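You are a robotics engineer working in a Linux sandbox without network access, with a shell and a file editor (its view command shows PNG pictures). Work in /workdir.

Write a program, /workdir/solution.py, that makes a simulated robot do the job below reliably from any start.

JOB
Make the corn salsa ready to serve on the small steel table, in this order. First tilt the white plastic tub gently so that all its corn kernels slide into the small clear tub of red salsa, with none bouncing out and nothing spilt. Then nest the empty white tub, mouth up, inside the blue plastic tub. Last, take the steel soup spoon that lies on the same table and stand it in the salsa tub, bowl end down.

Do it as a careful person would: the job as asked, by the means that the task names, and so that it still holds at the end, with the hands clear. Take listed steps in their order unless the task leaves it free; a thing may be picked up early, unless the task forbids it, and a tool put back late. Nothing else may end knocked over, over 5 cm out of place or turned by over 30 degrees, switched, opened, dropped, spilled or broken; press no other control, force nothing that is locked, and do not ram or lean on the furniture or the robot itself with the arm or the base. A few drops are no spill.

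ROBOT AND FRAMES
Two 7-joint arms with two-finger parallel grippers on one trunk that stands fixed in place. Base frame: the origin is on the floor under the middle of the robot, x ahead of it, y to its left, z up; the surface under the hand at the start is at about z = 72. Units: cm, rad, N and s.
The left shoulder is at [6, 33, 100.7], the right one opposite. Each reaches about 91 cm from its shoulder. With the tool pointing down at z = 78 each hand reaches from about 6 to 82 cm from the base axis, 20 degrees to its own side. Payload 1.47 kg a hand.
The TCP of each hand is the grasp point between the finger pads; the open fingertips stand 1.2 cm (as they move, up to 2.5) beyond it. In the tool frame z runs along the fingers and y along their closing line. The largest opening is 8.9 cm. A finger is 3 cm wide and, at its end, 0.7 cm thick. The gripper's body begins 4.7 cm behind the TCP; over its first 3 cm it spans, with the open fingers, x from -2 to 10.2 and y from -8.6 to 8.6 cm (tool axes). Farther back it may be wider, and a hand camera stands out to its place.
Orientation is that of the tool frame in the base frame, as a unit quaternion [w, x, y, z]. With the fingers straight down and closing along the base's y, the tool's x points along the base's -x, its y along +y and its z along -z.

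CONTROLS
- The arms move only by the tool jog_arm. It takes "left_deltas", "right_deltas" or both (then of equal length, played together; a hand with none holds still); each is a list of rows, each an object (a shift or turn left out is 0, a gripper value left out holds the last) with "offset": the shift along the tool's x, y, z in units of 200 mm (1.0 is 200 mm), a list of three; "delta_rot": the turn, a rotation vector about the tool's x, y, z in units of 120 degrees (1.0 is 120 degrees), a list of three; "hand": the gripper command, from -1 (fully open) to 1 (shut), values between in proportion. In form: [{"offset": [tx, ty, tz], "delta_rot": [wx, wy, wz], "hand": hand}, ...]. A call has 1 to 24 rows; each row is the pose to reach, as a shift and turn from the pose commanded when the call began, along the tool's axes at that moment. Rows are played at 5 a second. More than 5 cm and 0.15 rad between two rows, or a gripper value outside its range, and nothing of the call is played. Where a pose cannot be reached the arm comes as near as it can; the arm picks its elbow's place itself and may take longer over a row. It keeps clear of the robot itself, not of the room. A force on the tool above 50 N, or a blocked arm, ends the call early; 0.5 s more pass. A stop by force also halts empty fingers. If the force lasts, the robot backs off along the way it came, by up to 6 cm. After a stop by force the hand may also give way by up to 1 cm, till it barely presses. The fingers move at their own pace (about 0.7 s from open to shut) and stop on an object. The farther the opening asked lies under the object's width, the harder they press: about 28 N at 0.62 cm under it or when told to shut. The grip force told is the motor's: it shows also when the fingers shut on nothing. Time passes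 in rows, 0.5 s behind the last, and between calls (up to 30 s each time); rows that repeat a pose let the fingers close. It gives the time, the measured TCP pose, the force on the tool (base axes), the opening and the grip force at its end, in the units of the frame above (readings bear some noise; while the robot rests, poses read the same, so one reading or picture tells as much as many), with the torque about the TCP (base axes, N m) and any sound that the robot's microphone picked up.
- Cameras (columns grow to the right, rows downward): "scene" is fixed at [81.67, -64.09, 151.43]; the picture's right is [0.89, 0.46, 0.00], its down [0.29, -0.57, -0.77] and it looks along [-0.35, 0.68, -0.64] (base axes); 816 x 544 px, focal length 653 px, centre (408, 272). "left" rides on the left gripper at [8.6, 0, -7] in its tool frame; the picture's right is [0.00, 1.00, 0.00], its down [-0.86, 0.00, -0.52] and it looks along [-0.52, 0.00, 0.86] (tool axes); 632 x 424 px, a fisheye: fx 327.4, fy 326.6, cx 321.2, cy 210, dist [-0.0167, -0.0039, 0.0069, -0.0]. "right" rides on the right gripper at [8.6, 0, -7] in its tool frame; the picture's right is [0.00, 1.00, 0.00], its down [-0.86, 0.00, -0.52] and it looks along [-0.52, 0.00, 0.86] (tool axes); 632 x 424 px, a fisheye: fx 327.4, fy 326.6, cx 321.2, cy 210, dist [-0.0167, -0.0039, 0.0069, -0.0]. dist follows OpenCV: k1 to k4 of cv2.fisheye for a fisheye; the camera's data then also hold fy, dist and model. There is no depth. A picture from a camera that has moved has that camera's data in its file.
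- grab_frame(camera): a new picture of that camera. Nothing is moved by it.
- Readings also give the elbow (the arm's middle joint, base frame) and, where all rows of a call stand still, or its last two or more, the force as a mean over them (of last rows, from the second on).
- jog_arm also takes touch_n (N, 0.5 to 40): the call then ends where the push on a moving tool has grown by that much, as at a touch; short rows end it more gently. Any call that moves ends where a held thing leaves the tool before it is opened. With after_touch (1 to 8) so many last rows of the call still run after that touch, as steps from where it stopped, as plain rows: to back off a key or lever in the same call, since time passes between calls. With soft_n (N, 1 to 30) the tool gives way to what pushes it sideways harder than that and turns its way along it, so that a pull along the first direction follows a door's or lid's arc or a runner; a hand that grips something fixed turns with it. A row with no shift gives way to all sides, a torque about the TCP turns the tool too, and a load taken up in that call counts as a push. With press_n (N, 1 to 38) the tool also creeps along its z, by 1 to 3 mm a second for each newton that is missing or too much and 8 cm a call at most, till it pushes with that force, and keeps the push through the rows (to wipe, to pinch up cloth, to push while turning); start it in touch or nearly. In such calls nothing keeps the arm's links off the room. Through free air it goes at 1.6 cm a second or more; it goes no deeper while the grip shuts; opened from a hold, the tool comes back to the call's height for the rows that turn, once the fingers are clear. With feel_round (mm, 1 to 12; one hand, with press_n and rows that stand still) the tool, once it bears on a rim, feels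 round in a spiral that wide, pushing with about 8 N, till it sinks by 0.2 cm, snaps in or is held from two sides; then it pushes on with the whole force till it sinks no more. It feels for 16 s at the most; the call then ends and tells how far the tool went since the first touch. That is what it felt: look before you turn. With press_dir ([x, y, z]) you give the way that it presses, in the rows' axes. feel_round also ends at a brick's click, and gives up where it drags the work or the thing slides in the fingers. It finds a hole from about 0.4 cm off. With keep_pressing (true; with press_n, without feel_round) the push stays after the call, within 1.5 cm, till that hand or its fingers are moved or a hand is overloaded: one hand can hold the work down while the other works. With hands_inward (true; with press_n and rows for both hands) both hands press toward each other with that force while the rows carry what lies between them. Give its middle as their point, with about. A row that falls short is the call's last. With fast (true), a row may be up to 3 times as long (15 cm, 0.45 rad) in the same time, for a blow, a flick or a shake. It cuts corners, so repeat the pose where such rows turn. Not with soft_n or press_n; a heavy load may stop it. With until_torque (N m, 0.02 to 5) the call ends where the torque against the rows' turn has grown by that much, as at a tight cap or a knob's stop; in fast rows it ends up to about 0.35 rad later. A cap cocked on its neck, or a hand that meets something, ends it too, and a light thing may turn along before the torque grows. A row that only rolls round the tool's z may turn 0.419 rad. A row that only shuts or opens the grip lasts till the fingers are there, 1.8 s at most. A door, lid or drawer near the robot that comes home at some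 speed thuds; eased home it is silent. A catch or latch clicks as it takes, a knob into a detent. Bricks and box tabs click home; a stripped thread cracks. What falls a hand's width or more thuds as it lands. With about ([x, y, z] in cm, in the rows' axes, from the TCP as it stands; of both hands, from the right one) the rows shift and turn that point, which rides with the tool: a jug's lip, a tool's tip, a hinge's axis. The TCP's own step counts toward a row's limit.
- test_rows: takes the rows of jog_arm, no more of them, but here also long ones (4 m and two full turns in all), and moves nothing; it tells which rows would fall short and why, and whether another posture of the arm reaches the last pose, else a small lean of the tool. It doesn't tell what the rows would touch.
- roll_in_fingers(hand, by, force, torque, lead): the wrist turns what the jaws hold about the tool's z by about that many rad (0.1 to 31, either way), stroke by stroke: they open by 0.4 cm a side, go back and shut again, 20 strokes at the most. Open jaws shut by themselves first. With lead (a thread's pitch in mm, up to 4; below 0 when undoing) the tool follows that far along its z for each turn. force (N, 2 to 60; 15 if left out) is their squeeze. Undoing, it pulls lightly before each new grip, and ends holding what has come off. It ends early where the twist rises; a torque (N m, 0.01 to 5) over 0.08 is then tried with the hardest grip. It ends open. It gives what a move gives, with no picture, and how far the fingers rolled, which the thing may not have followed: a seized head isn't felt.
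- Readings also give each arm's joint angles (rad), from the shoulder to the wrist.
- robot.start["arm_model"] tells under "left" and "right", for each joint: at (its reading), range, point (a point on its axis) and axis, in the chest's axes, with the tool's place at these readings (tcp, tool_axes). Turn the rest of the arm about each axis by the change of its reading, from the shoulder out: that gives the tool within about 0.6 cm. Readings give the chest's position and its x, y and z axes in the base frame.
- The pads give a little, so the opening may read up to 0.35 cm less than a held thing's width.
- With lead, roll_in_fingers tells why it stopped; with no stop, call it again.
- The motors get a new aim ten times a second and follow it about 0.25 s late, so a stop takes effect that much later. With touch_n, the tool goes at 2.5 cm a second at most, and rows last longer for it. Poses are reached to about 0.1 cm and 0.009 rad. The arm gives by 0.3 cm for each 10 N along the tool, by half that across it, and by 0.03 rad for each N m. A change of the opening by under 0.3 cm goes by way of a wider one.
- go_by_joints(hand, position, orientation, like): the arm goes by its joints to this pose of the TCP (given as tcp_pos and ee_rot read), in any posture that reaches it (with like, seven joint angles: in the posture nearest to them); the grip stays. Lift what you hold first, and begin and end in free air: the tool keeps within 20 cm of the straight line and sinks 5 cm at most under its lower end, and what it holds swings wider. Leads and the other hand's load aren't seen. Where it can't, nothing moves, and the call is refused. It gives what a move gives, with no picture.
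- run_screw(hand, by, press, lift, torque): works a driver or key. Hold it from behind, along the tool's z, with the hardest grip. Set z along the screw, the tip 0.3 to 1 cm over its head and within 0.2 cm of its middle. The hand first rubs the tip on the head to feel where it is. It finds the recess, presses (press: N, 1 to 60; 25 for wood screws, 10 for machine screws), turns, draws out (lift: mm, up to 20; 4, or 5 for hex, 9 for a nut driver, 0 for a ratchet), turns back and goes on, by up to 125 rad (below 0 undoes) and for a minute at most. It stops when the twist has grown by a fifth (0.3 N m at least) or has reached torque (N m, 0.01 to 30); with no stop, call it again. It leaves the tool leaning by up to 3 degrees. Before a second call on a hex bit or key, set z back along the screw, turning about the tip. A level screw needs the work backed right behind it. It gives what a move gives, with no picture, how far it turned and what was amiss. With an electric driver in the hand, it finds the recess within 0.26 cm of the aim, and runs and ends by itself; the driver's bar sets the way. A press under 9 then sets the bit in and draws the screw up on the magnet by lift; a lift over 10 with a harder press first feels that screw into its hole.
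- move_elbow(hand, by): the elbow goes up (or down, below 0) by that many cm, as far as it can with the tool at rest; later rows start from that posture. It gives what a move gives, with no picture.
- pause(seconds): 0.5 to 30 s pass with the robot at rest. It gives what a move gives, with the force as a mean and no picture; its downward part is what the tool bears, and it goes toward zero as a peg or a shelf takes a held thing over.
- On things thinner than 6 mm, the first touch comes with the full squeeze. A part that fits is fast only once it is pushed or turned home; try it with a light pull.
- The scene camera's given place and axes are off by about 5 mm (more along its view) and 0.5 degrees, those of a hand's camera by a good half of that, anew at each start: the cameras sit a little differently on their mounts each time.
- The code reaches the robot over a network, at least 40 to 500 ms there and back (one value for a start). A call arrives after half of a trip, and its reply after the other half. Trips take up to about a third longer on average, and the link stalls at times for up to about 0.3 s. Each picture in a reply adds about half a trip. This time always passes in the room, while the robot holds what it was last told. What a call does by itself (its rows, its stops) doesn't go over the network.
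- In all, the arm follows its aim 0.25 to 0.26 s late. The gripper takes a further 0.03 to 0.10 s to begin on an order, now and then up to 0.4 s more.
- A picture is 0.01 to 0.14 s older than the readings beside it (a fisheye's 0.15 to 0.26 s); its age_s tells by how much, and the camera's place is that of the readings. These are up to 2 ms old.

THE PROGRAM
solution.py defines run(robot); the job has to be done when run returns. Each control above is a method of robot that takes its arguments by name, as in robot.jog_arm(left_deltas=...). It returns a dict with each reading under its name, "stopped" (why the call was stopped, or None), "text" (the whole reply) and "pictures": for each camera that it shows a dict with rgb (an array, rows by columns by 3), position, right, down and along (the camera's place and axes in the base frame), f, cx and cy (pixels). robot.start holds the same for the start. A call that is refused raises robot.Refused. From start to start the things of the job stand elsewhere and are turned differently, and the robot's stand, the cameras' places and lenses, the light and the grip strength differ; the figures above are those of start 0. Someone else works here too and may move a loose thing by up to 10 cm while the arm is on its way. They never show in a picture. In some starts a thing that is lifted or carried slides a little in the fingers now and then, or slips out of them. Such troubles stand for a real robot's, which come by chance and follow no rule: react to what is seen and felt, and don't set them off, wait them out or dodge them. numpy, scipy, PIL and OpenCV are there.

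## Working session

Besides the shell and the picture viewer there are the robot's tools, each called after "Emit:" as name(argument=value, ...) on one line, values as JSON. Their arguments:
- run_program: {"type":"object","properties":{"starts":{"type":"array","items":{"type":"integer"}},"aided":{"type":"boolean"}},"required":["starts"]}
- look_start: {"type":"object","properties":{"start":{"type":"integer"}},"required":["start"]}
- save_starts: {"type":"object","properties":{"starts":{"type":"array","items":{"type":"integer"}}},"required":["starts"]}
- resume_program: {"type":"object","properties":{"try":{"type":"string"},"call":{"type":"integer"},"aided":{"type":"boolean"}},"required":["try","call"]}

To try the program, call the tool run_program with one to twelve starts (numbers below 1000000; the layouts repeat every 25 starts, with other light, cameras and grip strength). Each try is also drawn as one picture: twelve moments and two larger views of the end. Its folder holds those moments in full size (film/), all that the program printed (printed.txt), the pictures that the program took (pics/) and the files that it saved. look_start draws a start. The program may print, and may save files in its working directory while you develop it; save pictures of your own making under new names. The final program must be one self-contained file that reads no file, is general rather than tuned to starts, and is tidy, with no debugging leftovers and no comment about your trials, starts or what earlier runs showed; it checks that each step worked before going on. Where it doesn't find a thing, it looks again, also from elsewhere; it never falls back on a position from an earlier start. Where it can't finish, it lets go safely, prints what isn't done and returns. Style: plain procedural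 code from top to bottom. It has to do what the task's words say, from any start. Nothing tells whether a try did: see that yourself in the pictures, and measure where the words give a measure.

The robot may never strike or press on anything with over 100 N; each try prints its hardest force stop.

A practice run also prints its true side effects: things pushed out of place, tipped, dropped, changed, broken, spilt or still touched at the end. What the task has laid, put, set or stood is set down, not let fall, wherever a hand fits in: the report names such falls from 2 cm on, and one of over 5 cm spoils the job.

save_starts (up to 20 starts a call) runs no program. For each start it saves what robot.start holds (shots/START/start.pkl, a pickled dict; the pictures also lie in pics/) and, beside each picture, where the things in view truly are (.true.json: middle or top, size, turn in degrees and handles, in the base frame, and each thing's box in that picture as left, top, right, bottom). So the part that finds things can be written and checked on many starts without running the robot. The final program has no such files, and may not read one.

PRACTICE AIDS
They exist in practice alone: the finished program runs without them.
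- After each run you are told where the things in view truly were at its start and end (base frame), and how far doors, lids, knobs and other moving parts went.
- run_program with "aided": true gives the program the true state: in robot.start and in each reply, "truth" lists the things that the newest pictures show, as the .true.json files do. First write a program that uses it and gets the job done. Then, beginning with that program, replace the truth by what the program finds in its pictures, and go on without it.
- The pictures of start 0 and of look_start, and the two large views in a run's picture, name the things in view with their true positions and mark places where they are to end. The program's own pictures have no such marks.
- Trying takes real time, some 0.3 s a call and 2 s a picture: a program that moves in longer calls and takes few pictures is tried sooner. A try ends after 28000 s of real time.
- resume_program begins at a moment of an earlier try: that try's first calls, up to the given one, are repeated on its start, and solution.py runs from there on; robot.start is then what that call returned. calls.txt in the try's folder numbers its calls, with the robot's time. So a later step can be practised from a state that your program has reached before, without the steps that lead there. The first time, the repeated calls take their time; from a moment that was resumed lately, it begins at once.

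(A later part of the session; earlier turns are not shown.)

View /tmp/a.png

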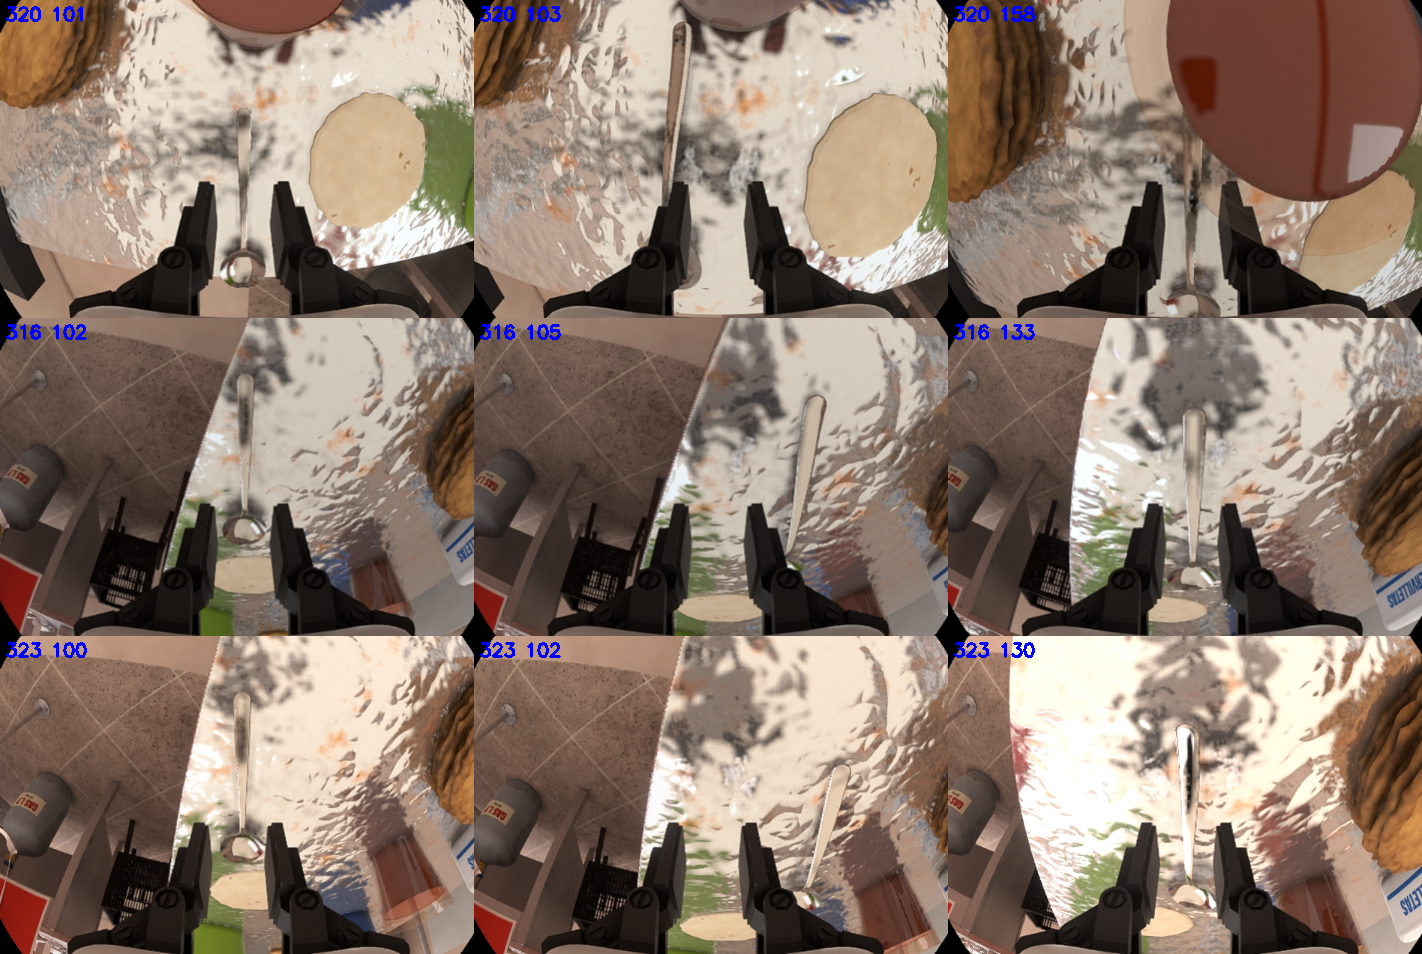

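Emit:
run_program(starts=[300,301,302,303,304,305,306,307], aided=false)

```text
start 300: the program ran to its end; ended at 232 s after 113 calls; force stops 0; side effects: none; picture: runs/052_start300/film.png
truly, at the start (base frame, cm): plastic tub middle [72.2, 29.0, 76.5], turned -90.0 degrees; salsa tub middle [57.7, -10.3, 77.1], turned 175.0 degrees; plastic tub middle [70.4, 4.8, 76.5], turned 15.0 degrees; soup spoon middle [31.7, -25.5, 72.9], turned 152.0 degrees; sealed chilli powder jar middle [31.0, 8.0, 81.5], turned 90.0 degrees; tostada middle [39.4, -7.1, 76.5], turned 30.0 degrees; tostada middle [39.8, -7.1, 75.8], turned -20.0 degrees; tostada middle [39.3, -6.6, 75.1], turned -70.0 degrees; tostada middle [39.8, -7.0, 74.4], turned -120.0 degrees; sealed napkin pack middle [47.0, 10.5, 77.0], turned 102.0 degrees; tostada middle [39.2, -7.1, 73.7], turned -170.0 degrees; tostada middle [39.9, -6.8, 73.0], turned 140.0 degrees
truly, at the end (base frame, cm): plastic tub middle [70.2, 4.6, 79.6], turned -109.0 degrees; salsa tub middle [57.7, -10.3, 77.1], turned 175.0 degrees; plastic tub middle [70.2, 4.6, 76.5], turned 17.0 degrees; soup spoon middle [59.3, -7.2, 80.4], turned -120.0 degrees; tostada middle [39.4, -7.1, 76.5], turned 30.0 degrees; tostada middle [39.8, -7.1, 75.8], turned -20.0 degrees; tostada middle [39.3, -6.6, 75.1], turned -70.0 degrees; tostada middle [39.8, -7.0, 74.4], turned -120.0 degrees; foil ball middle [56.0, 24.9, 74.3], turned 120.0 degrees; tostada middle [39.2, -7.1, 73.7], turned -170.0 degrees; tostada middle [39.9, -6.8, 73.0], turned 140.0 degrees; tortilla middle [71.3, -20.7, 72.2]; sealed napkin pack middle [47.0, 10.5, 77.0], turned 102.0 degrees; sealed chilli powder jar middle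 [31.0, 8.0, 81.5], turned 90.0 degrees
truly, parts that move: bucket handle turns from 93 (shut) to -93 (open) degrees: 93 at the start, 93 to 93 on the way, 93 at the end
stand_spoon: the spoon is not where it was seen
The corn is in the salsa, the white tub is in the blue one, and the spoon stands in the salsa.

start 301: the program ran to its end; ended at 222 s after 99 calls; force stops 0; side effects: none; picture: runs/052_start301/film.png
truly, at the start (base frame, cm): plastic tub middle [75.7, 25.8, 76.5], turned -175.0 degrees; salsa tub middle [57.7, -0.8, 77.1], turned -164.0 degrees; plastic tub middle [75.8, 5.5, 76.5], turned -151.0 degrees; soup spoon middle [48.7, -27.6, 72.9], turned -51.0 degrees; sealed napkin pack middle [42.0, 10.5, 77.0], turned 102.0 degrees; sealed chilli powder jar middle [26.0, 8.0, 81.5], turned 90.0 degrees; tostada middle [34.4, -7.1, 76.5], turned 30.0 degrees; tostada middle [34.8, -7.1, 75.8], turned -20.0 degrees; tostada middle [34.3, -6.6, 75.1], turned -70.0 degrees; foil ball middle [51.0, 24.9, 74.3], turned 120.0 degrees; tostada middle [34.8, -7.0, 74.4], turned -120.0 degrees; tostada middle [34.2, -7.1, 73.7], turned -170.0 degrees; tostada middle [34.9, -6.8, 73.0], turned 140.0 degrees; tostada middle [34.1, -6.9, 72.3], turned 90.0 degrees
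truly, at the end (base frame, cm): plastic tub middle [75.6, 5.4, 79.6], turned 168.0 degrees; salsa tub middle [57.7, -0.8, 77.1], turned -164.0 degrees; plastic tub middle [75.5, 5.4, 76.5], turned -145.0 degrees; soup spoon middle [58.9, 2.3, 80.2], turned -113.0 degrees; tostada middle [34.4, -7.1, 76.5], turned 30.0 degrees; tostada middle [34.8, -7.1, 75.8], turned -20.0 degrees; foil ball middle [51.0, 24.9, 74.3], turned 120.0 degrees; tostada middle [34.3, -6.6, 75.1], turned -70.0 degrees; tostada middle [34.8, -7.0, 74.4], turned -120.0 degrees; tortilla middle [66.3, -20.7, 72.2]; tostada middle [34.2, -7.1, 73.7], turned -170.0 degrees; sealed napkin pack middle [42.0, 10.5, 77.0], turned 102.0 degrees; tostada middle [34.9, -6.8, 73.0], turned 140.0 degrees; tostada middle [34.1, -6.9, 72.3], turned 90.0 degrees; sealed chilli powder jar middle [26.0, 8.0, 81.5], turned 90.0 degrees; green bucket middle [92.0, -24.0, 83.5], turned 140.0 degrees
truly, parts that move: bucket handle turns from 93 (shut) to -93 (open) degrees: 93 at the start, 93 to 93 on the way, 93 at the end
The corn is in the salsa, the white tub is in the blue one, and the spoon stands in the salsa.

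start 302: the program ran to its end; ended at 221 s after 100 calls; force stops 0; side effects: none; picture: runs/052_start302/film.png
truly, at the start (base frame, cm): plastic tub middle [90.5, 26.0, 76.5], turned -179.0 degrees; salsa tub middle [52.5, -20.6, 77.1], turned -176.0 degrees; plastic tub middle [68.0, 10.8, 76.5], turned -119.0 degrees; soup spoon middle [31.3, -26.3, 72.9], turned 39.0 degrees; tostada middle [34.4, -7.1, 76.5], turned 30.0 degrees; tostada middle [34.8, -7.0, 75.8], turned -20.0 degrees; tostada middle [34.3, -6.6, 75.1], turned -70.0 degrees; tostada middle [34.8, -7.0, 74.4], turned -120.0 degrees; tostada middle [34.2, -7.1, 73.7], turned -170.0 degrees; sealed chilli powder jar middle [26.0, 8.0, 81.5], turned 90.0 degrees; tostada middle [34.9, -6.8, 73.0], turned 140.0 degrees; tostada middle [34.1, -6.9, 72.3], turned 90.0 degrees; sealed napkin pack middle [42.0, 10.5, 77.0], turned 102.0 degrees
truly, at the end (base frame, cm): plastic tub middle [68.5, 10.9, 79.6], turned 145.0 degrees; salsa tub middle [52.5, -20.6, 77.1], turned -176.0 degrees; plastic tub middle [68.5, 10.9, 76.5], turned -119.0 degrees; soup spoon middle [54.8, -17.3, 80.7], turned -125.0 degrees; foil ball middle [51.0, 25.0, 74.3], turned 120.0 degrees; tostada middle [34.4, -7.1, 76.5], turned 30.0 degrees; tostada middle [34.8, -7.0, 75.8], turned -20.0 degrees; tostada middle [34.3, -6.6, 75.1], turned -70.0 degrees; tostada middle [34.8, -7.0, 74.4], turned -120.0 degrees; tortilla middle [66.3, -20.7, 72.2]; tostada middle [34.2, -7.1, 73.7], turned -170.0 degrees; tostada middle [34.9, -6.8, 73.0], turned 140.0 degrees; sealed napkin pack middle [42.0, 10.5, 77.0], turned 102.0 degrees; tostada middle [34.1, -6.9, 72.3], turned 90.0 degrees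; sealed chilli powder jar middle [26.0, 8.0, 81.5], turned 90.0 degrees
truly, parts that move: bucket handle turns from 93 (shut) to -93 (open) degrees: 93 at the start, 93 to 93 on the way, 93 at the end; cream pump slides from 0 (shut) to 13 (open) mm: -0 at the start, -0 to -0 on the way, -0 at the end
The corn is in the salsa, the white tub is in the blue one, and the spoon stands in the salsa.

start 303: the program ran to its end; ended at 261 s after 120 calls; force stops 0; side effects: none; picture: runs/052_start303/film.png
truly, at the start (base frame, cm): plastic tub middle [82.6, 29.8, 76.5], turned 130.0 degrees; salsa tub middle [69.6, -2.0, 77.1], turned 3.0 degrees; plastic tub middle [77.0, 12.0, 76.5], turned 90.0 degrees; soup spoon middle [43.7, -22.0, 72.9], turned 146.0 degrees; tostada middle [39.4, -2.1, 76.5], turned 30.0 degrees; tostada middle [39.8, -2.1, 75.8], turned -20.0 degrees; tostada middle [39.3, -1.6, 75.1], turned -70.0 degrees; sealed chilli powder jar middle [31.0, 13.0, 81.5], turned 90.0 degrees; tostada middle [39.8, -2.0, 74.4], turned -120.0 degrees; tostada middle [39.2, -2.1, 73.7], turned -170.0 degrees; tostada middle [39.9, -1.8, 73.0], turned 140.0 degrees; tostada middle [39.1, -1.9, 72.3], turned 90.0 degrees; sealed napkin pack middle [47.0, 15.5, 77.0], turned 102.0 degrees
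truly, at the end (base frame, cm): plastic tub middle [77.2, 12.3, 79.6], turned 100.0 degrees; salsa tub middle [69.6, -2.0, 77.1], turned 3.0 degrees; plastic tub middle [77.2, 12.3, 76.5], turned 92.0 degrees; soup spoon middle [71.3, 1.4, 80.6], turned -118.0 degrees; tortilla middle [71.3, -15.7, 72.2]; foil ball middle [56.0, 29.9, 74.3], turned 120.0 degrees; sealed napkin pack middle [47.0, 15.5, 77.0], turned 102.0 degrees; tostada middle [39.4, -2.1, 76.5], turned 30.0 degrees; tostada middle [39.8, -2.1, 75.8], turned -20.0 degrees; tostada middle [39.3, -1.6, 75.1], turned -70.0 degrees; tostada middle [39.8, -2.0, 74.4], turned -120.0 degrees; green bucket middle [97.0, -19.0, 83.5], turned 140.0 degrees; tostada middle [39.2, -2.1, 73.7], turned -170.0 degrees; tostada middle [39.9, -1.8, 73.0], turned 140.0 degrees; sealed chilli powder jar middle [31.0, 13.0, 81.5], turned 90.0 degrees; tostada middle [39.1, -1.9, 72.3], turned 90.0 degrees
truly, parts that move: bucket handle turns from 93 (shut) to -93 (open) degrees: 93 at the start, 93 to 93 on the way, 93 at the end
stand_spoon: the spoon is not in the fingers
The corn is in the salsa, the white tub is in the blue one, and the spoon stands in the salsa.

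start 304: the program ran to its end; ended at 255 s after 122 calls; force stops 0; side effects: none; picture: runs/052_start304/film.png
truly, at the start (base frame, cm): plastic tub middle [75.6, 26.8, 76.5], turned -137.0 degrees; salsa tub middle [52.5, -6.6, 77.1], turned 90.0 degrees; plastic tub middle [75.5, 2.9, 76.5], turned -104.0 degrees; soup spoon middle [44.8, -22.2, 72.9], turned -3.0 degrees; sealed chilli powder jar middle [26.0, 8.0, 81.5], turned 90.0 degrees; tostada middle [34.4, -7.1, 76.5], turned 30.0 degrees; tostada middle [34.8, -7.0, 75.8], turned -20.0 degrees; tostada middle [34.3, -6.6, 75.1], turned -70.0 degrees; sealed napkin pack middle [42.0, 10.5, 77.0], turned 102.0 degrees; tostada middle [34.8, -7.0, 74.4], turned -120.0 degrees; tostada middle [34.2, -7.1, 73.7], turned -170.0 degrees; tostada middle [34.9, -6.8, 73.0], turned 140.0 degrees; tostada middle [34.1, -6.9, 72.3], turned 90.0 degrees
truly, at the end (base frame, cm): plastic tub middle [75.3, 2.8, 79.6], turned -158.0 degrees; salsa tub middle [52.5, -6.6, 77.1], turned 90.0 degrees; plastic tub middle [75.2, 2.8, 76.5], turned -107.0 degrees; soup spoon middle [53.7, -3.2, 80.4], turned -114.0 degrees; tostada middle [34.4, -6.9, 76.5], turned 30.0 degrees; tostada middle [34.8, -6.9, 75.8], turned -20.0 degrees; tostada middle [34.3, -6.6, 75.1], turned -70.0 degrees; tostada middle [34.8, -7.0, 74.4], turned -120.0 degrees; tostada middle [34.2, -7.1, 73.7], turned -170.0 degrees; tostada middle [34.9, -6.8, 73.0], turned 140.0 degrees; foil ball middle [51.0, 25.0, 74.3], turned 120.0 degrees; tostada middle [34.1, -6.9, 72.3], turned 90.0 degrees; tortilla middle [66.3, -20.7, 72.2]; sealed napkin pack middle [42.0, 10.5, 77.0], turned 102.0 degrees; sealed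 chilli powder jar middle [26.0, 8.0, 81.5], turned 90.0 degrees
truly, parts that move: bucket handle turns from 93 (shut) to -93 (open) degrees: 93 at the start, 93 to 93 on the way, 93 at the end
stand_spoon: the spoon is not where it was seen
The corn is in the salsa, the white tub is in the blue one, and the spoon stands in the salsa.

start 305: the program ran to its end; ended at 245 s after 97 calls; force stops 0; side effects: none; picture: runs/052_start305/film.png
truly, at the start (base frame, cm): plastic tub middle [75.1, 18.1, 76.5], turned 20.0 degrees; salsa tub middle [52.9, -23.1, 77.1], turned -80.0 degrees; plastic tub middle [75.1, -1.3, 76.5], turned 42.0 degrees; soup spoon middle [31.9, -34.6, 72.9], turned -14.0 degrees; tostada middle [34.5, -12.1, 76.5], turned 30.0 degrees; tostada middle [34.8, -12.0, 75.8], turned -20.0 degrees
truly, at the end (base frame, cm): plastic tub middle [75.0, -1.4, 79.7], turned 6.0 degrees; salsa tub middle [52.9, -23.1, 77.1], turned -80.0 degrees; plastic tub middle [75.0, -1.4, 76.5], turned 42.0 degrees; soup spoon middle [55.3, -20.3, 80.4], turned -131.0 degrees; tostada middle [34.5, -12.1, 76.5], turned 30.0 degrees; tostada middle [34.8, -12.0, 75.8], turned -20.0 degrees; foil ball middle [51.0, 20.0, 74.3], turned 120.0 degrees; tostada middle [34.3, -11.6, 75.1], turned -70.0 degrees; tostada middle [34.8, -12.0, 74.4], turned -120.0 degrees; tostada middle [34.2, -12.1, 73.7], turned -170.0 degrees; tortilla middle [66.3, -25.7, 72.2]; tostada middle [34.9, -11.8, 73.0], turned 140.0 degrees; tostada middle [34.1, -11.9, 72.3], turned 90.0 degrees; sealed napkin pack middle [42.0, 5.5, 77.0], turned 102.0 degrees; sealed chilli powder jar middle [26.0, 3.0, 81.5], turned 90.0 degrees
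truly, parts that move: bucket handle turns from 93 (shut) to -93 (open) degrees: 93 at the start, 93 to 93 on the way, 93 at the end
The corn is in the salsa, the white tub is in the blue one, and the spoon stands in the salsa.

start 306: the program ran to its end; ended at 230 s after 93 calls; force stops 0; side effects: none; picture: runs/052_start306/film.png
truly, at the start (base frame, cm): plastic tub middle [73.9, 28.2, 76.5], turned 17.0 degrees; salsa tub middle [55.6, -6.8, 77.1], turned -52.0 degrees; plastic tub middle [79.7, 10.0, 76.5], turned 93.0 degrees; soup spoon middle [45.3, -23.2, 72.9], turned 179.0 degrees; tostada middle [34.4, -7.1, 76.5], turned 30.0 degrees; sealed chilli powder jar middle [26.0, 8.0, 81.5], turned 90.0 degrees; sealed napkin pack middle [42.0, 10.5, 77.0], turned 102.0 degrees; tostada middle [34.8, -7.1, 75.8], turned -20.0 degrees; tostada middle [34.3, -6.6, 75.1], turned -70.0 degrees; tostada middle [34.8, -7.0, 74.4], turned -120.0 degrees; foil ball middle [51.0, 24.9, 74.3], turned 120.0 degrees; tostada middle [34.2, -7.1, 73.7], turned -170.0 degrees; tostada middle [34.9, -6.8, 73.0], turned 140.0 degrees; tostada middle [34.1, -6.9, 72.3], turned 90.0 degrees
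truly, at the end (base frame, cm): plastic tub middle [79.6, 10.0, 79.7], turned 1.0 degrees; salsa tub middle [55.6, -6.8, 77.1], turned -52.0 degrees; plastic tub middle [79.6, 10.0, 76.5], turned 89.0 degrees; soup spoon middle [56.7, -3.5, 80.3], turned -113.0 degrees; tostada middle [34.4, -7.1, 76.5], turned 30.0 degrees; tostada middle [34.8, -7.1, 75.8], turned -20.0 degrees; foil ball middle [51.0, 24.9, 74.3], turned 120.0 degrees; tostada middle [34.3, -6.6, 75.1], turned -70.0 degrees; tostada middle [34.8, -7.0, 74.4], turned -120.0 degrees; tortilla middle [66.3, -20.7, 72.2]; tostada middle [34.2, -7.1, 73.7], turned -170.0 degrees; tostada middle [34.9, -6.8, 73.0], turned 140.0 degrees; tostada middle [34.1, -6.9, 72.3], turned 90.0 degrees; sealed napkin pack middle [42.0, 10.5, 77.0], turned 102.0 degrees; sealed chilli powder jar middle [26.0, 8.0, 81.5], turned 90.0 degrees
truly, parts that move: bucket handle turns from 93 (shut) to -93 (open) degrees: 93 at the start, 93 to 93 on the way, 93 at the end
The corn is in the salsa, the white tub is in the blue one, and the spoon stands in the salsa.

start 307: the program ran to its end; ended at 212 s after 97 calls; force stops 0; side effects: none; picture: runs/052_start307/film.png
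truly, at the start (base frame, cm): plastic tub middle [91.4, 24.2, 76.5], turned 31.0 degrees; salsa tub middle [61.2, -3.1, 77.1], turned 0.0 degrees; plastic tub middle [81.2, 5.7, 76.5], turned 14.0 degrees; soup spoon middle [33.3, -30.4, 72.9], turned -149.0 degrees; sealed chilli powder jar middle [31.0, 3.0, 81.5], turned 90.0 degrees; sealed napkin pack middle [47.0, 5.5, 77.0], turned 102.0 degrees; foil ball middle [56.0, 20.0, 74.3], turned 120.0 degrees; tostada middle [39.5, -12.1, 76.5], turned 30.0 degrees; tostada middle [39.8, -12.0, 75.8], turned -20.0 degrees; tostada middle [39.3, -11.6, 75.1], turned -70.0 degrees; tostada middle [39.8, -12.0, 74.4], turned -120.0 degrees
truly, at the end (base frame, cm): plastic tub middle [81.2, 5.7, 79.5], turned 14.0 degrees; salsa tub middle [61.2, -3.1, 77.1], turned 0.0 degrees; plastic tub middle [81.1, 5.6, 76.5], turned 14.0 degrees; soup spoon middle [62.8, -0.2, 80.2], turned -119.0 degrees; tostada middle [39.5, -12.1, 76.5], turned 30.0 degrees; tostada middle [39.8, -12.0, 75.8], turned -20.0 degrees; tostada middle [39.3, -11.6, 75.1], turned -70.0 degrees; sealed napkin pack middle [47.0, 5.5, 77.0], turned 102.0 degrees; tostada middle [39.8, -12.0, 74.4], turned -120.0 degrees; tostada middle [39.2, -12.1, 73.7], turned -170.0 degrees; tostada middle [39.9, -11.8, 73.0], turned 140.0 degrees; foil ball middle [56.0, 20.0, 74.3], turned 120.0 degrees; tostada middle [39.1, -11.9, 72.3], turned 90.0 degrees; tortilla middle [71.3, -25.7, 72.2]; sealed chilli powder jar middle [31.0, 3.0, 81.5], turned 90.0 degrees
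truly, parts that move: bucket handle turns from 93 (shut) to -93 (open) degrees: 93 at the start, 93 to 93 on the way, 93 at the end
The corn is in the salsa, the white tub is in the blue one, and the spoon stands in the salsa.
```

```bash
cd /workdir; cmp solution.py dev/final_v50.py && echo same
```

```text
same
```

Emit:
run_program(starts=[308,309,310,311,312,313,314], aided=false)

```text
start 308: the program ran to its end; ended at 234 s after 96 calls; force stops 0; side effects: none; picture: runs/053_start308/film.png
truly, at the start (base frame, cm): plastic tub middle [80.8, 24.3, 76.5], turned -98.0 degrees; salsa tub middle [53.1, -15.2, 77.1], turned 91.0 degrees; plastic tub middle [74.2, 4.6, 76.5], turned -47.0 degrees; soup spoon middle [46.7, -25.1, 72.9], turned -4.0 degrees; tostada middle [34.4, -7.1, 76.5], turned 30.0 degrees; tostada middle [34.8, -7.0, 75.8], turned -20.0 degrees; tostada middle [34.3, -6.6, 75.1], turned -70.0 degrees; tostada middle [34.8, -7.0, 74.4], turned -120.0 degrees; tostada middle [34.2, -7.1, 73.7], turned -170.0 degrees; tostada middle [34.9, -6.8, 73.0], turned 140.0 degrees; sealed chilli powder jar middle [26.0, 8.0, 81.5], turned 90.0 degrees; tostada middle [34.1, -6.9, 72.3], turned 90.0 degrees; sealed napkin pack middle [42.0, 10.5, 77.0], turned 102.0 degrees
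truly, at the end (base frame, cm): plastic tub middle [74.2, 4.7, 79.6], turned -117.0 degrees; salsa tub middle [53.1, -15.2, 77.1], turned 91.0 degrees; plastic tub middle [74.2, 4.6, 76.5], turned -41.0 degrees; soup spoon middle [54.9, -12.6, 80.1], turned -126.0 degrees; foil ball middle [51.0, 25.0, 74.3], turned 120.0 degrees; tostada middle [34.4, -7.1, 76.5], turned 30.0 degrees; tostada middle [34.8, -7.0, 75.8], turned -20.0 degrees; tostada middle [34.3, -6.6, 75.1], turned -70.0 degrees; tostada middle [34.8, -7.0, 74.4], turned -120.0 degrees; tostada middle [34.2, -7.1, 73.7], turned -170.0 degrees; tortilla middle [66.3, -20.7, 72.2]; tostada middle [34.9, -6.8, 73.0], turned 140.0 degrees; tostada middle [34.1, -6.9, 72.3], turned 90.0 degrees; sealed napkin pack middle [42.0, 10.5, 77.0], turned 102.0 degrees; sealed chilli powder jar middle [26.0, 8.0, 81.5], turned 90.0 degrees
truly, parts that move: bucket handle turns from 93 (shut) to -93 (open) degrees: 93 at the start, 93 to 93 on the way, 93 at the end
The corn is in the salsa, the white tub is in the blue one, and the spoon stands in the salsa.

start 309: the program ran to its end; ended at 219 s after 95 calls; force stops 0; side effects: none; picture: runs/053_start309/film.png
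truly, at the start (base frame, cm): plastic tub middle [85.1, 21.1, 76.5], turned 76.0 degrees; salsa tub middle [55.4, -12.7, 77.1], turned -164.0 degrees; plastic tub middle [73.6, -3.4, 76.5], turned -12.0 degrees; soup spoon middle [48.3, -28.6, 72.9], turned -179.0 degrees; tostada middle [34.5, -12.1, 76.5], turned 30.0 degrees; tostada middle [34.8, -12.0, 75.8], turned -20.0 degrees; tostada middle [34.3, -11.6, 75.1], turned -70.0 degrees; sealed chilli powder jar middle [26.0, 3.0, 81.5], turned 90.0 degrees; tostada middle [34.8, -12.0, 74.4], turned -120.0 degrees; tostada middle [34.2, -12.1, 73.7], turned -170.0 degrees; tostada middle [34.9, -11.8, 73.0], turned 140.0 degrees; tostada middle [34.1, -11.9, 72.3], turned 90.0 degrees; sealed napkin pack middle [42.0, 5.5, 77.0], turned 102.0 degrees
truly, at the end (base frame, cm): plastic tub middle [73.6, -2.9, 79.6], turned 48.0 degrees; salsa tub middle [55.4, -12.7, 77.1], turned -164.0 degrees; plastic tub middle [73.6, -2.9, 76.5], turned -8.0 degrees; soup spoon middle [57.6, -9.4, 80.7], turned -122.0 degrees; tostada middle [34.5, -12.1, 76.5], turned 30.0 degrees; tostada middle [34.8, -12.0, 75.8], turned -20.0 degrees; tostada middle [34.3, -11.6, 75.1], turned -70.0 degrees; tostada middle [34.8, -12.0, 74.4], turned -120.0 degrees; tostada middle [34.2, -12.1, 73.7], turned -170.0 degrees; tostada middle [34.9, -11.8, 73.0], turned 140.0 degrees; tortilla middle [66.3, -25.7, 72.2]; foil ball middle [51.0, 20.0, 74.3], turned 120.0 degrees; tostada middle [34.1, -11.9, 72.3], turned 90.0 degrees; sealed napkin pack middle [42.0, 5.5, 77.0], turned 102.0 degrees; sealed chilli powder jar middle [26.0, 3.0, 81.5], turned 90.0 degrees
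truly, parts that move: bucket handle turns from 93 (shut) to -93 (open) degrees: 93 at the start, 93 to 93 on the way, 93 at the end
The corn is in the salsa, the white tub is in the blue one, and the spoon stands in the salsa.

start 310: the program ran to its end; ended at 235 s after 97 calls; force stops 0; side effects: none; picture: runs/053_start310/film.png
truly, at the start (base frame, cm): plastic tub middle [76.2, 25.1, 76.5], turned -12.0 degrees; salsa tub middle [53.8, -14.8, 77.1], turned 179.0 degrees; plastic tub middle [70.4, -0.5, 76.5], turned -49.0 degrees; soup spoon middle [39.8, -30.7, 72.9], turned -19.0 degrees; tostada middle [34.5, -12.1, 76.5], turned 30.0 degrees; tostada middle [34.8, -12.0, 75.8], turned -20.0 degrees; sealed chilli powder jar middle [26.0, 3.0, 81.5], turned 90.0 degrees; tostada middle [34.3, -11.6, 75.1], turned -70.0 degrees; tostada middle [34.8, -12.0, 74.4], turned -120.0 degrees
truly, at the end (base frame, cm): plastic tub middle [70.4, -0.6, 79.7], turned -36.0 degrees; salsa tub middle [53.8, -14.8, 77.1], turned 179.0 degrees; plastic tub middle [70.4, -0.6, 76.5], turned -47.0 degrees; soup spoon middle [55.6, -12.6, 79.8], turned -125.0 degrees; tostada middle [34.5, -12.1, 76.5], turned 30.0 degrees; tostada middle [34.8, -12.0, 75.8], turned -20.0 degrees; tostada middle [34.3, -11.6, 75.1], turned -70.0 degrees; tostada middle [34.8, -12.0, 74.4], turned -120.0 degrees; tostada middle [34.2, -12.1, 73.7], turned -170.0 degrees; tostada middle [34.9, -11.8, 73.0], turned 140.0 degrees; foil ball middle [51.0, 20.0, 74.3], turned 120.0 degrees; tortilla middle [66.3, -25.7, 72.2]; sealed napkin pack middle [42.0, 5.5, 77.0], turned 102.0 degrees; sealed chilli powder jar middle [26.0, 3.0, 81.5], turned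 90.0 degrees
truly, parts that move: bucket handle turns from 93 (shut) to -93 (open) degrees: 93 at the start, 93 to 93 on the way, 93 at the end
The corn is in the salsa, the white tub is in the blue one, and the spoon stands in the salsa.

start 311: the program ran to its end; ended at 210 s after 96 calls; force stops 0; side effects: none; picture: runs/053_start311/film.png
truly, at the start (base frame, cm): plastic tub middle [80.9, 26.7, 76.5], turned -44.0 degrees; salsa tub middle [52.5, -6.6, 77.1], turned 90.0 degrees; plastic tub middle [70.7, 3.0, 76.5], turned 156.0 degrees; soup spoon middle [38.9, -28.0, 72.9], turned -19.0 degrees; sealed chilli powder jar middle [26.0, 8.0, 81.5], turned 90.0 degrees; sealed napkin pack middle [42.0, 10.5, 77.0], turned 102.0 degrees; tostada middle [34.4, -7.1, 76.5], turned 30.0 degrees; tostada middle [34.8, -7.0, 75.8], turned -20.0 degrees; tostada middle [34.3, -6.6, 75.1], turned -70.0 degrees; tostada middle [34.8, -7.0, 74.4], turned -120.0 degrees; tostada middle [34.2, -7.1, 73.7], turned -170.0 degrees; tostada middle [34.9, -6.8, 73.0], turned 140.0 degrees; foil ball middle [51.0, 25.0, 74.3], turned 120.0 degrees; tostada middle [34.1, -6.9, 72.3], turned 90.0 degrees
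truly, at the end (base frame, cm): plastic tub middle [70.4, 3.1, 79.5], turned -62.0 degrees; salsa tub middle [52.5, -6.6, 77.1], turned 90.0 degrees; plastic tub middle [70.4, 3.1, 76.5], turned 163.0 degrees; soup spoon middle [53.9, -3.5, 80.2], turned -114.0 degrees; tostada middle [34.4, -7.1, 76.5], turned 30.0 degrees; tostada middle [34.8, -7.0, 75.8], turned -20.0 degrees; tostada middle [34.3, -6.6, 75.1], turned -70.0 degrees; tostada middle [34.8, -7.0, 74.4], turned -120.0 degrees; foil ball middle [51.0, 25.0, 74.3], turned 120.0 degrees; tostada middle [34.2, -7.1, 73.7], turned -170.0 degrees; tostada middle [34.9, -6.8, 73.0], turned 140.0 degrees; tostada middle [34.1, -6.9, 72.3], turned 90.0 degrees; tortilla middle [66.3, -20.7, 72.2]; sealed napkin pack middle [42.0, 10.5, 77.0], turned 102.0 degrees; sealed chilli powder jar middle [26.0, 8.0, 81.5], turned 90.0 degrees
truly, parts that move: bucket handle turns from 93 (shut) to -93 (open) degrees: 93 at the start, 93 to 93 on the way, 93 at the end
The corn is in the salsa, the white tub is in the blue one, and the spoon stands in the salsa.

start 312: the program ran to its end; ended at 201 s after 93 calls; force stops 0; side effects: none; picture: runs/053_start312/film.png
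truly, at the start (base frame, cm): plastic tub middle [72.4, 33.0, 76.5], turned 19.0 degrees; salsa tub middle [52.5, -8.5, 77.1], turned -81.0 degrees; plastic tub middle [70.9, 8.4, 76.5], turned -174.0 degrees; soup spoon middle [46.5, -25.7, 72.9], turned 169.0 degrees; tostada middle [34.4, -2.1, 76.5], turned 30.0 degrees; tostada middle [34.8, -2.0, 75.8], turned -20.0 degrees; tostada middle [34.3, -1.6, 75.1], turned -70.0 degrees
truly, at the end (base frame, cm): plastic tub middle [70.6, 8.2, 79.5], turned -2.0 degrees; salsa tub middle [52.5, -8.5, 77.1], turned -81.0 degrees; plastic tub middle [70.6, 8.2, 76.5], turned -176.0 degrees; soup spoon middle [54.1, -5.5, 80.2], turned -121.0 degrees; foil ball middle [51.0, 30.0, 74.3], turned 120.0 degrees; tostada middle [34.4, -2.1, 76.5], turned 30.0 degrees; tostada middle [34.8, -2.0, 75.8], turned -20.0 degrees; tostada middle [34.3, -1.6, 75.1], turned -70.0 degrees; tostada middle [34.8, -2.0, 74.4], turned -120.0 degrees; tostada middle [34.2, -2.1, 73.7], turned -170.0 degrees; tortilla middle [66.3, -15.7, 72.2]; tostada middle [34.9, -1.8, 73.0], turned 140.0 degrees; sealed napkin pack middle [42.0, 15.5, 77.0], turned 102.0 degrees; sealed chilli powder jar middle [26.0, 13.0, 81.5], turned 90.0 degrees
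truly, parts that move: bucket handle turns from 93 (shut) to -93 (open) degrees: 93 at the start, 93 to 93 on the way, 93 at the end
The corn is in the salsa, the white tub is in the blue one, and the spoon stands in the salsa.

start 313: the program ran to its end; ended at 226 s after 94 calls; force stops 0; side effects: none; picture: runs/053_start313/film.png
truly, at the start (base frame, cm): plastic tub middle [77.0, 24.7, 76.5], turned 95.0 degrees; salsa tub middle [67.5, -12.9, 77.1], turned -179.0 degrees; plastic tub middle [74.5, 3.1, 76.5], turned 170.0 degrees; soup spoon middle [37.9, -32.5, 72.9], turned 162.0 degrees; sealed chilli powder jar middle [31.0, 3.0, 81.5], turned 90.0 degrees; tostada middle [39.5, -12.1, 76.5], turned 30.0 degrees; tostada middle [39.8, -12.0, 75.8], turned -20.0 degrees; tostada middle [39.3, -11.6, 75.1], turned -70.0 degrees; tostada middle [39.8, -12.0, 74.4], turned -120.0 degrees; tostada middle [39.2, -12.1, 73.7], turned -170.0 degrees; tostada middle [39.9, -11.8, 73.0], turned 140.0 degrees; tostada middle [39.1, -11.9, 72.3], turned 90.0 degrees; sealed napkin pack middle [47.0, 5.5, 77.0], turned 102.0 degrees
truly, at the end (base frame, cm): plastic tub middle [74.5, 2.7, 79.5], turned 69.0 degrees; salsa tub middle [67.5, -12.9, 77.1], turned -179.0 degrees; plastic tub middle [74.4, 2.6, 76.5], turned 171.0 degrees; soup spoon middle [69.5, -9.9, 80.4], turned -128.0 degrees; tortilla middle [71.3, -25.7, 72.2]; foil ball middle [56.0, 20.0, 74.3], turned 120.0 degrees; tostada middle [39.5, -12.1, 76.5], turned 30.0 degrees; tostada middle [39.8, -12.0, 75.8], turned -20.0 degrees; tostada middle [39.3, -11.6, 75.1], turned -70.0 degrees; tostada middle [39.8, -12.0, 74.4], turned -120.0 degrees; tostada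 middle [39.2, -12.1, 73.7], turned -170.0 degrees; tostada middle [39.9, -11.8, 73.0], turned 140.0 degrees; sealed napkin pack middle [47.0, 5.5, 77.0], turned 102.0 degrees; green bucket middle [97.0, -29.0, 83.5], turned 140.0 degrees; sealed chilli powder jar middle [31.0, 3.0, 81.5], turned 90.0 degrees; bucket handle middle [104.3, -20.2, 92.4], turned to 93.0 degrees (shut 93.0, open -93.0)
truly, parts that move: bucket handle turns from 93 (shut) to -93 (open) degrees: 93 at the start, 93 to 93 on the way, 93 at the end
The corn is in the salsa, the white tub is in the blue one, and the spoon stands in the salsa.

start 314: the program ran to its end; ended at 213 s after 96 calls; force stops 0; side effects: none; picture: runs/053_start314/film.png
truly, at the start (base frame, cm): plastic tub middle [76.9, 22.5, 76.5], turned 94.0 degrees; salsa tub middle [53.2, -4.8, 77.1], turned 85.0 degrees; plastic tub middle [71.6, 1.9, 76.5], turned -100.0 degrees; soup spoon middle [34.0, -26.7, 72.9], turned 179.0 degrees; sealed chilli powder jar middle [26.0, 8.0, 81.5], turned 90.0 degrees; tostada middle [34.4, -7.1, 76.5], turned 30.0 degrees; sealed napkin pack middle [42.0, 10.5, 77.0], turned 102.0 degrees; tostada middle [34.8, -7.1, 75.8], turned -20.0 degrees; tostada middle [34.3, -6.6, 75.1], turned -70.0 degrees
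truly, at the end (base frame, cm): plastic tub middle [71.1, 2.0, 79.6], turned 53.0 degrees; salsa tub middle [53.2, -4.8, 77.1], turned 85.0 degrees; plastic tub middle [71.0, 2.0, 76.5], turned -101.0 degrees; soup spoon middle [54.8, -1.9, 80.1], turned -116.0 degrees; tostada middle [34.4, -7.1, 76.5], turned 30.0 degrees; tostada middle [34.8, -7.1, 75.8], turned -20.0 degrees; tostada middle [34.3, -6.6, 75.1], turned -70.0 degrees; tostada middle [34.8, -7.0, 74.4], turned -120.0 degrees; tostada middle [34.2, -7.1, 73.7], turned -170.0 degrees; foil ball middle [51.0, 24.9, 74.3], turned 120.0 degrees; tostada middle [34.9, -6.8, 73.0], turned 140.0 degrees; tostada middle [34.1, -6.9, 72.3], turned 90.0 degrees; tortilla middle [66.3, -20.7, 72.2]; sealed napkin pack middle [42.0, 10.5, 77.0], turned 102.0 degrees; sealed chilli powder jar middle [26.0, 8.0, 81.5], turned 90.0 degrees
truly, parts that move: bucket handle turns from 93 (shut) to -93 (open) degrees: 93 at the start, 93 to 93 on the way, 93 at the end
The corn is in the salsa, the white tub is in the blue one, and the spoon stands in the salsa.
```

```bash
cd /workdir; python3 dev/stray.py runs/052_* runs/053_* >/dev/null; cp /tmp/a.png /tmp/stray.png; python3 - <<'E'
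import glob,cv2,numpy as np
R=sorted(glob.glob('runs/05[123]_start3*'),key=lambda r:int(r.split('start')[1]))
ims=[]
for r in R:
    f=sorted(glob.glob(r+'/pics/*right.png'))[-1]
    im=cv2.resize(cv2.imread(f)[0:300,130:560],(344,240),interpolation=cv2.INTER_AREA); cv2.putText(im,r.split('start')[1],(5,20),0,.6,(255,0,0),2); ims.append(im)
cv2.imwrite('/tmp/ends.png',np.vstack([np.hstack(ims[i:i+5]) for i in range(0,25,5)]))
E
```

```text
(no output)
```

View /tmp/stray.png

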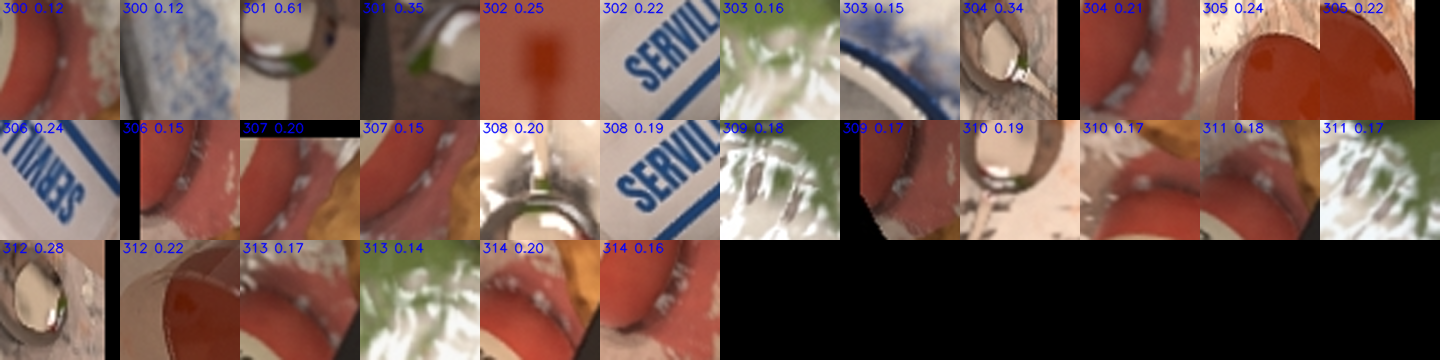

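View /tmp/ends.png

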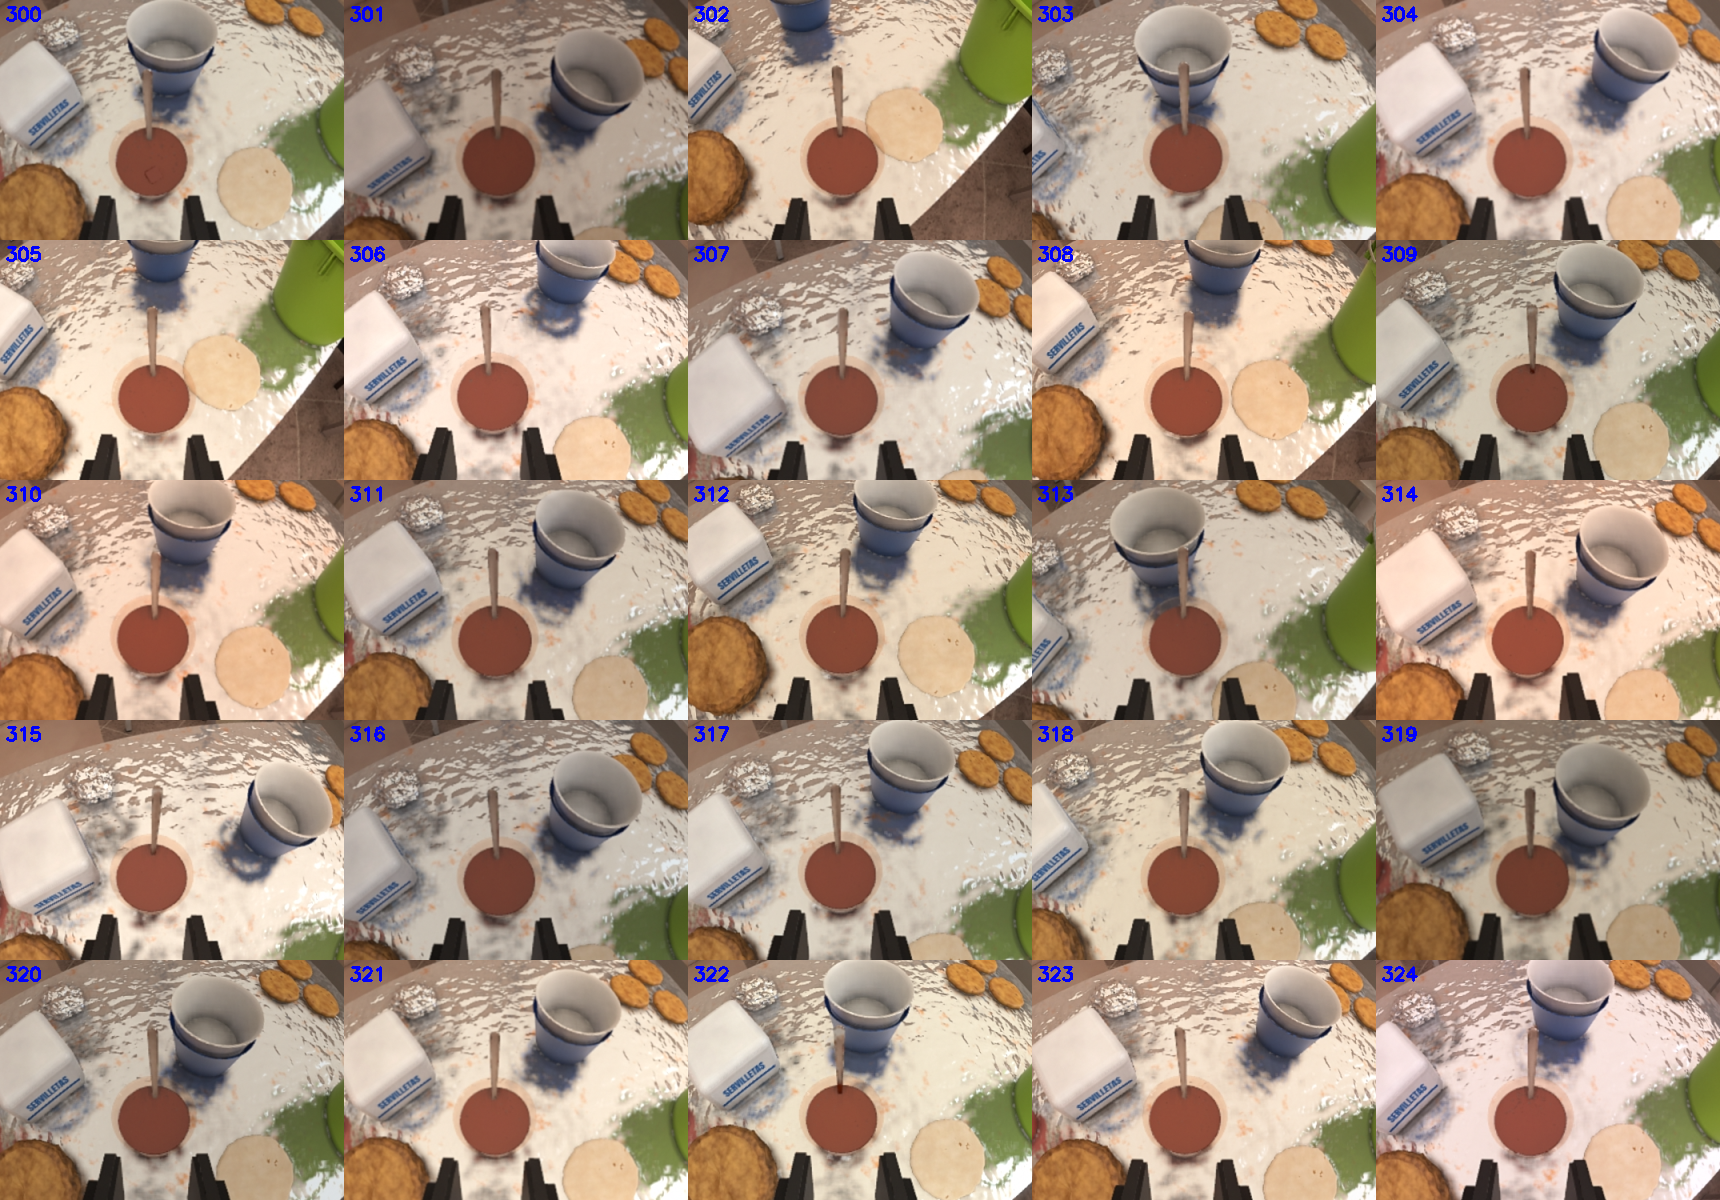

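```bash
cd /workdir; python3 - <<'E'
import glob,cv2,numpy as np,sys
sys.path.insert(0,'dev'); import geo
R=sorted(glob.glob('runs/05[123]_start3*'),key=lambda r:int(r.split('start')[1]))
ims=[]
for r in R:
    F=[f for f in sorted(glob.glob(r+'/pics/*left.png'))]
    # last left picture that the program asked for
    n=sum('grab_frame' in l for l in open(r+'/calls.txt'))
    right=[int(f[-13:-10]) for f in sorted(glob.glob(r+'/pics/*right.png'))][2]
    f=[f for f in F if int(f[-12:-9])<right][-1]
    im=cv2.resize(cv2.imread(f)[20:400,80:560],(288,228),interpolation=cv2.INTER_AREA); cv2.putText(im,r.split('start')[1],(5,20),0,.6,(255,0,0),2); ims.append(im)
cv2.imwrite('/tmp/tubs.png',np.vstack([np.hstack(ims[i:i+5]) for i in range(0,25,5)]))
rows=[]
for s in (300,304,303):
    F=sorted(glob.glob(f'runs/052_start{s}/pics/*right.png'))
    idx=(6,7,8,-5) if s!=303 else (8,9,13,15)
    row=[]
    for i in idx:
        im=cv2.resize(cv2.imread(F[i]),(395,265)); cv2.putText(im,f'{s} {F[i][-13:-10]}',(5,20),0,.6,(255,0,0),2); row.append(im)
    rows.append(np.hstack(row))
cv2.imwrite('/tmp/retry.png',np.vstack(rows))
E
cat runs/05[123]_*/printed.txt | sort | uniq -c; cmp solution.py dev/final_v50.py && echo same; python3 -m pyflakes solution.py; grep -n '#' solution.py | cut -c1-150
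```

```text
     25 The corn is in the salsa, the white tub is in the blue one, and the spoon stands in the salsa.
      2 stand_spoon: the spoon is not in the fingers
      5 stand_spoon: the spoon is not where it was seen
same
10:# A tub's frame lies in the middle of its mouth, with z out of it.
15:# The spoon's frame lies on the table under its middle, with x toward the bowl.
21:BACKWARD_REACH = 67.5  # how far from its shoulder the right hand can dip the spoon with the wrist bent backward
28:readings = {}       # the robot's latest readings
29:camera_errors = {}  # hand: how far the given place of its camera is off, in the tool's axes
30:places = {}         # thing: the frame in which it last stood
31:holds = {}          # hand: the tool's pose in the frame of the thing that it holds
32:misses = []         # (kind, frame): where the spoon proved not to be, or a hand met something
40:# ---------------------------------------------------------------- geometry
92:# ---------------------------------------------------------------- moving
213:# ---------------------------------------------------------------- outlines
251:# Each tub's circle (its rim, or the edge of the salsa), the height of its mouth, and the doubt in the circle's height.
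257:# ---------------------------------------------------------------- seeing
378:# ---------------------------------------------------------------- finding
534:# ---------------------------------------------------------------- the white tub
670:# ---------------------------------------------------------------- the spoon
785:# ---------------------------------------------------------------- the job
python3.13: No module named pyflakes
```

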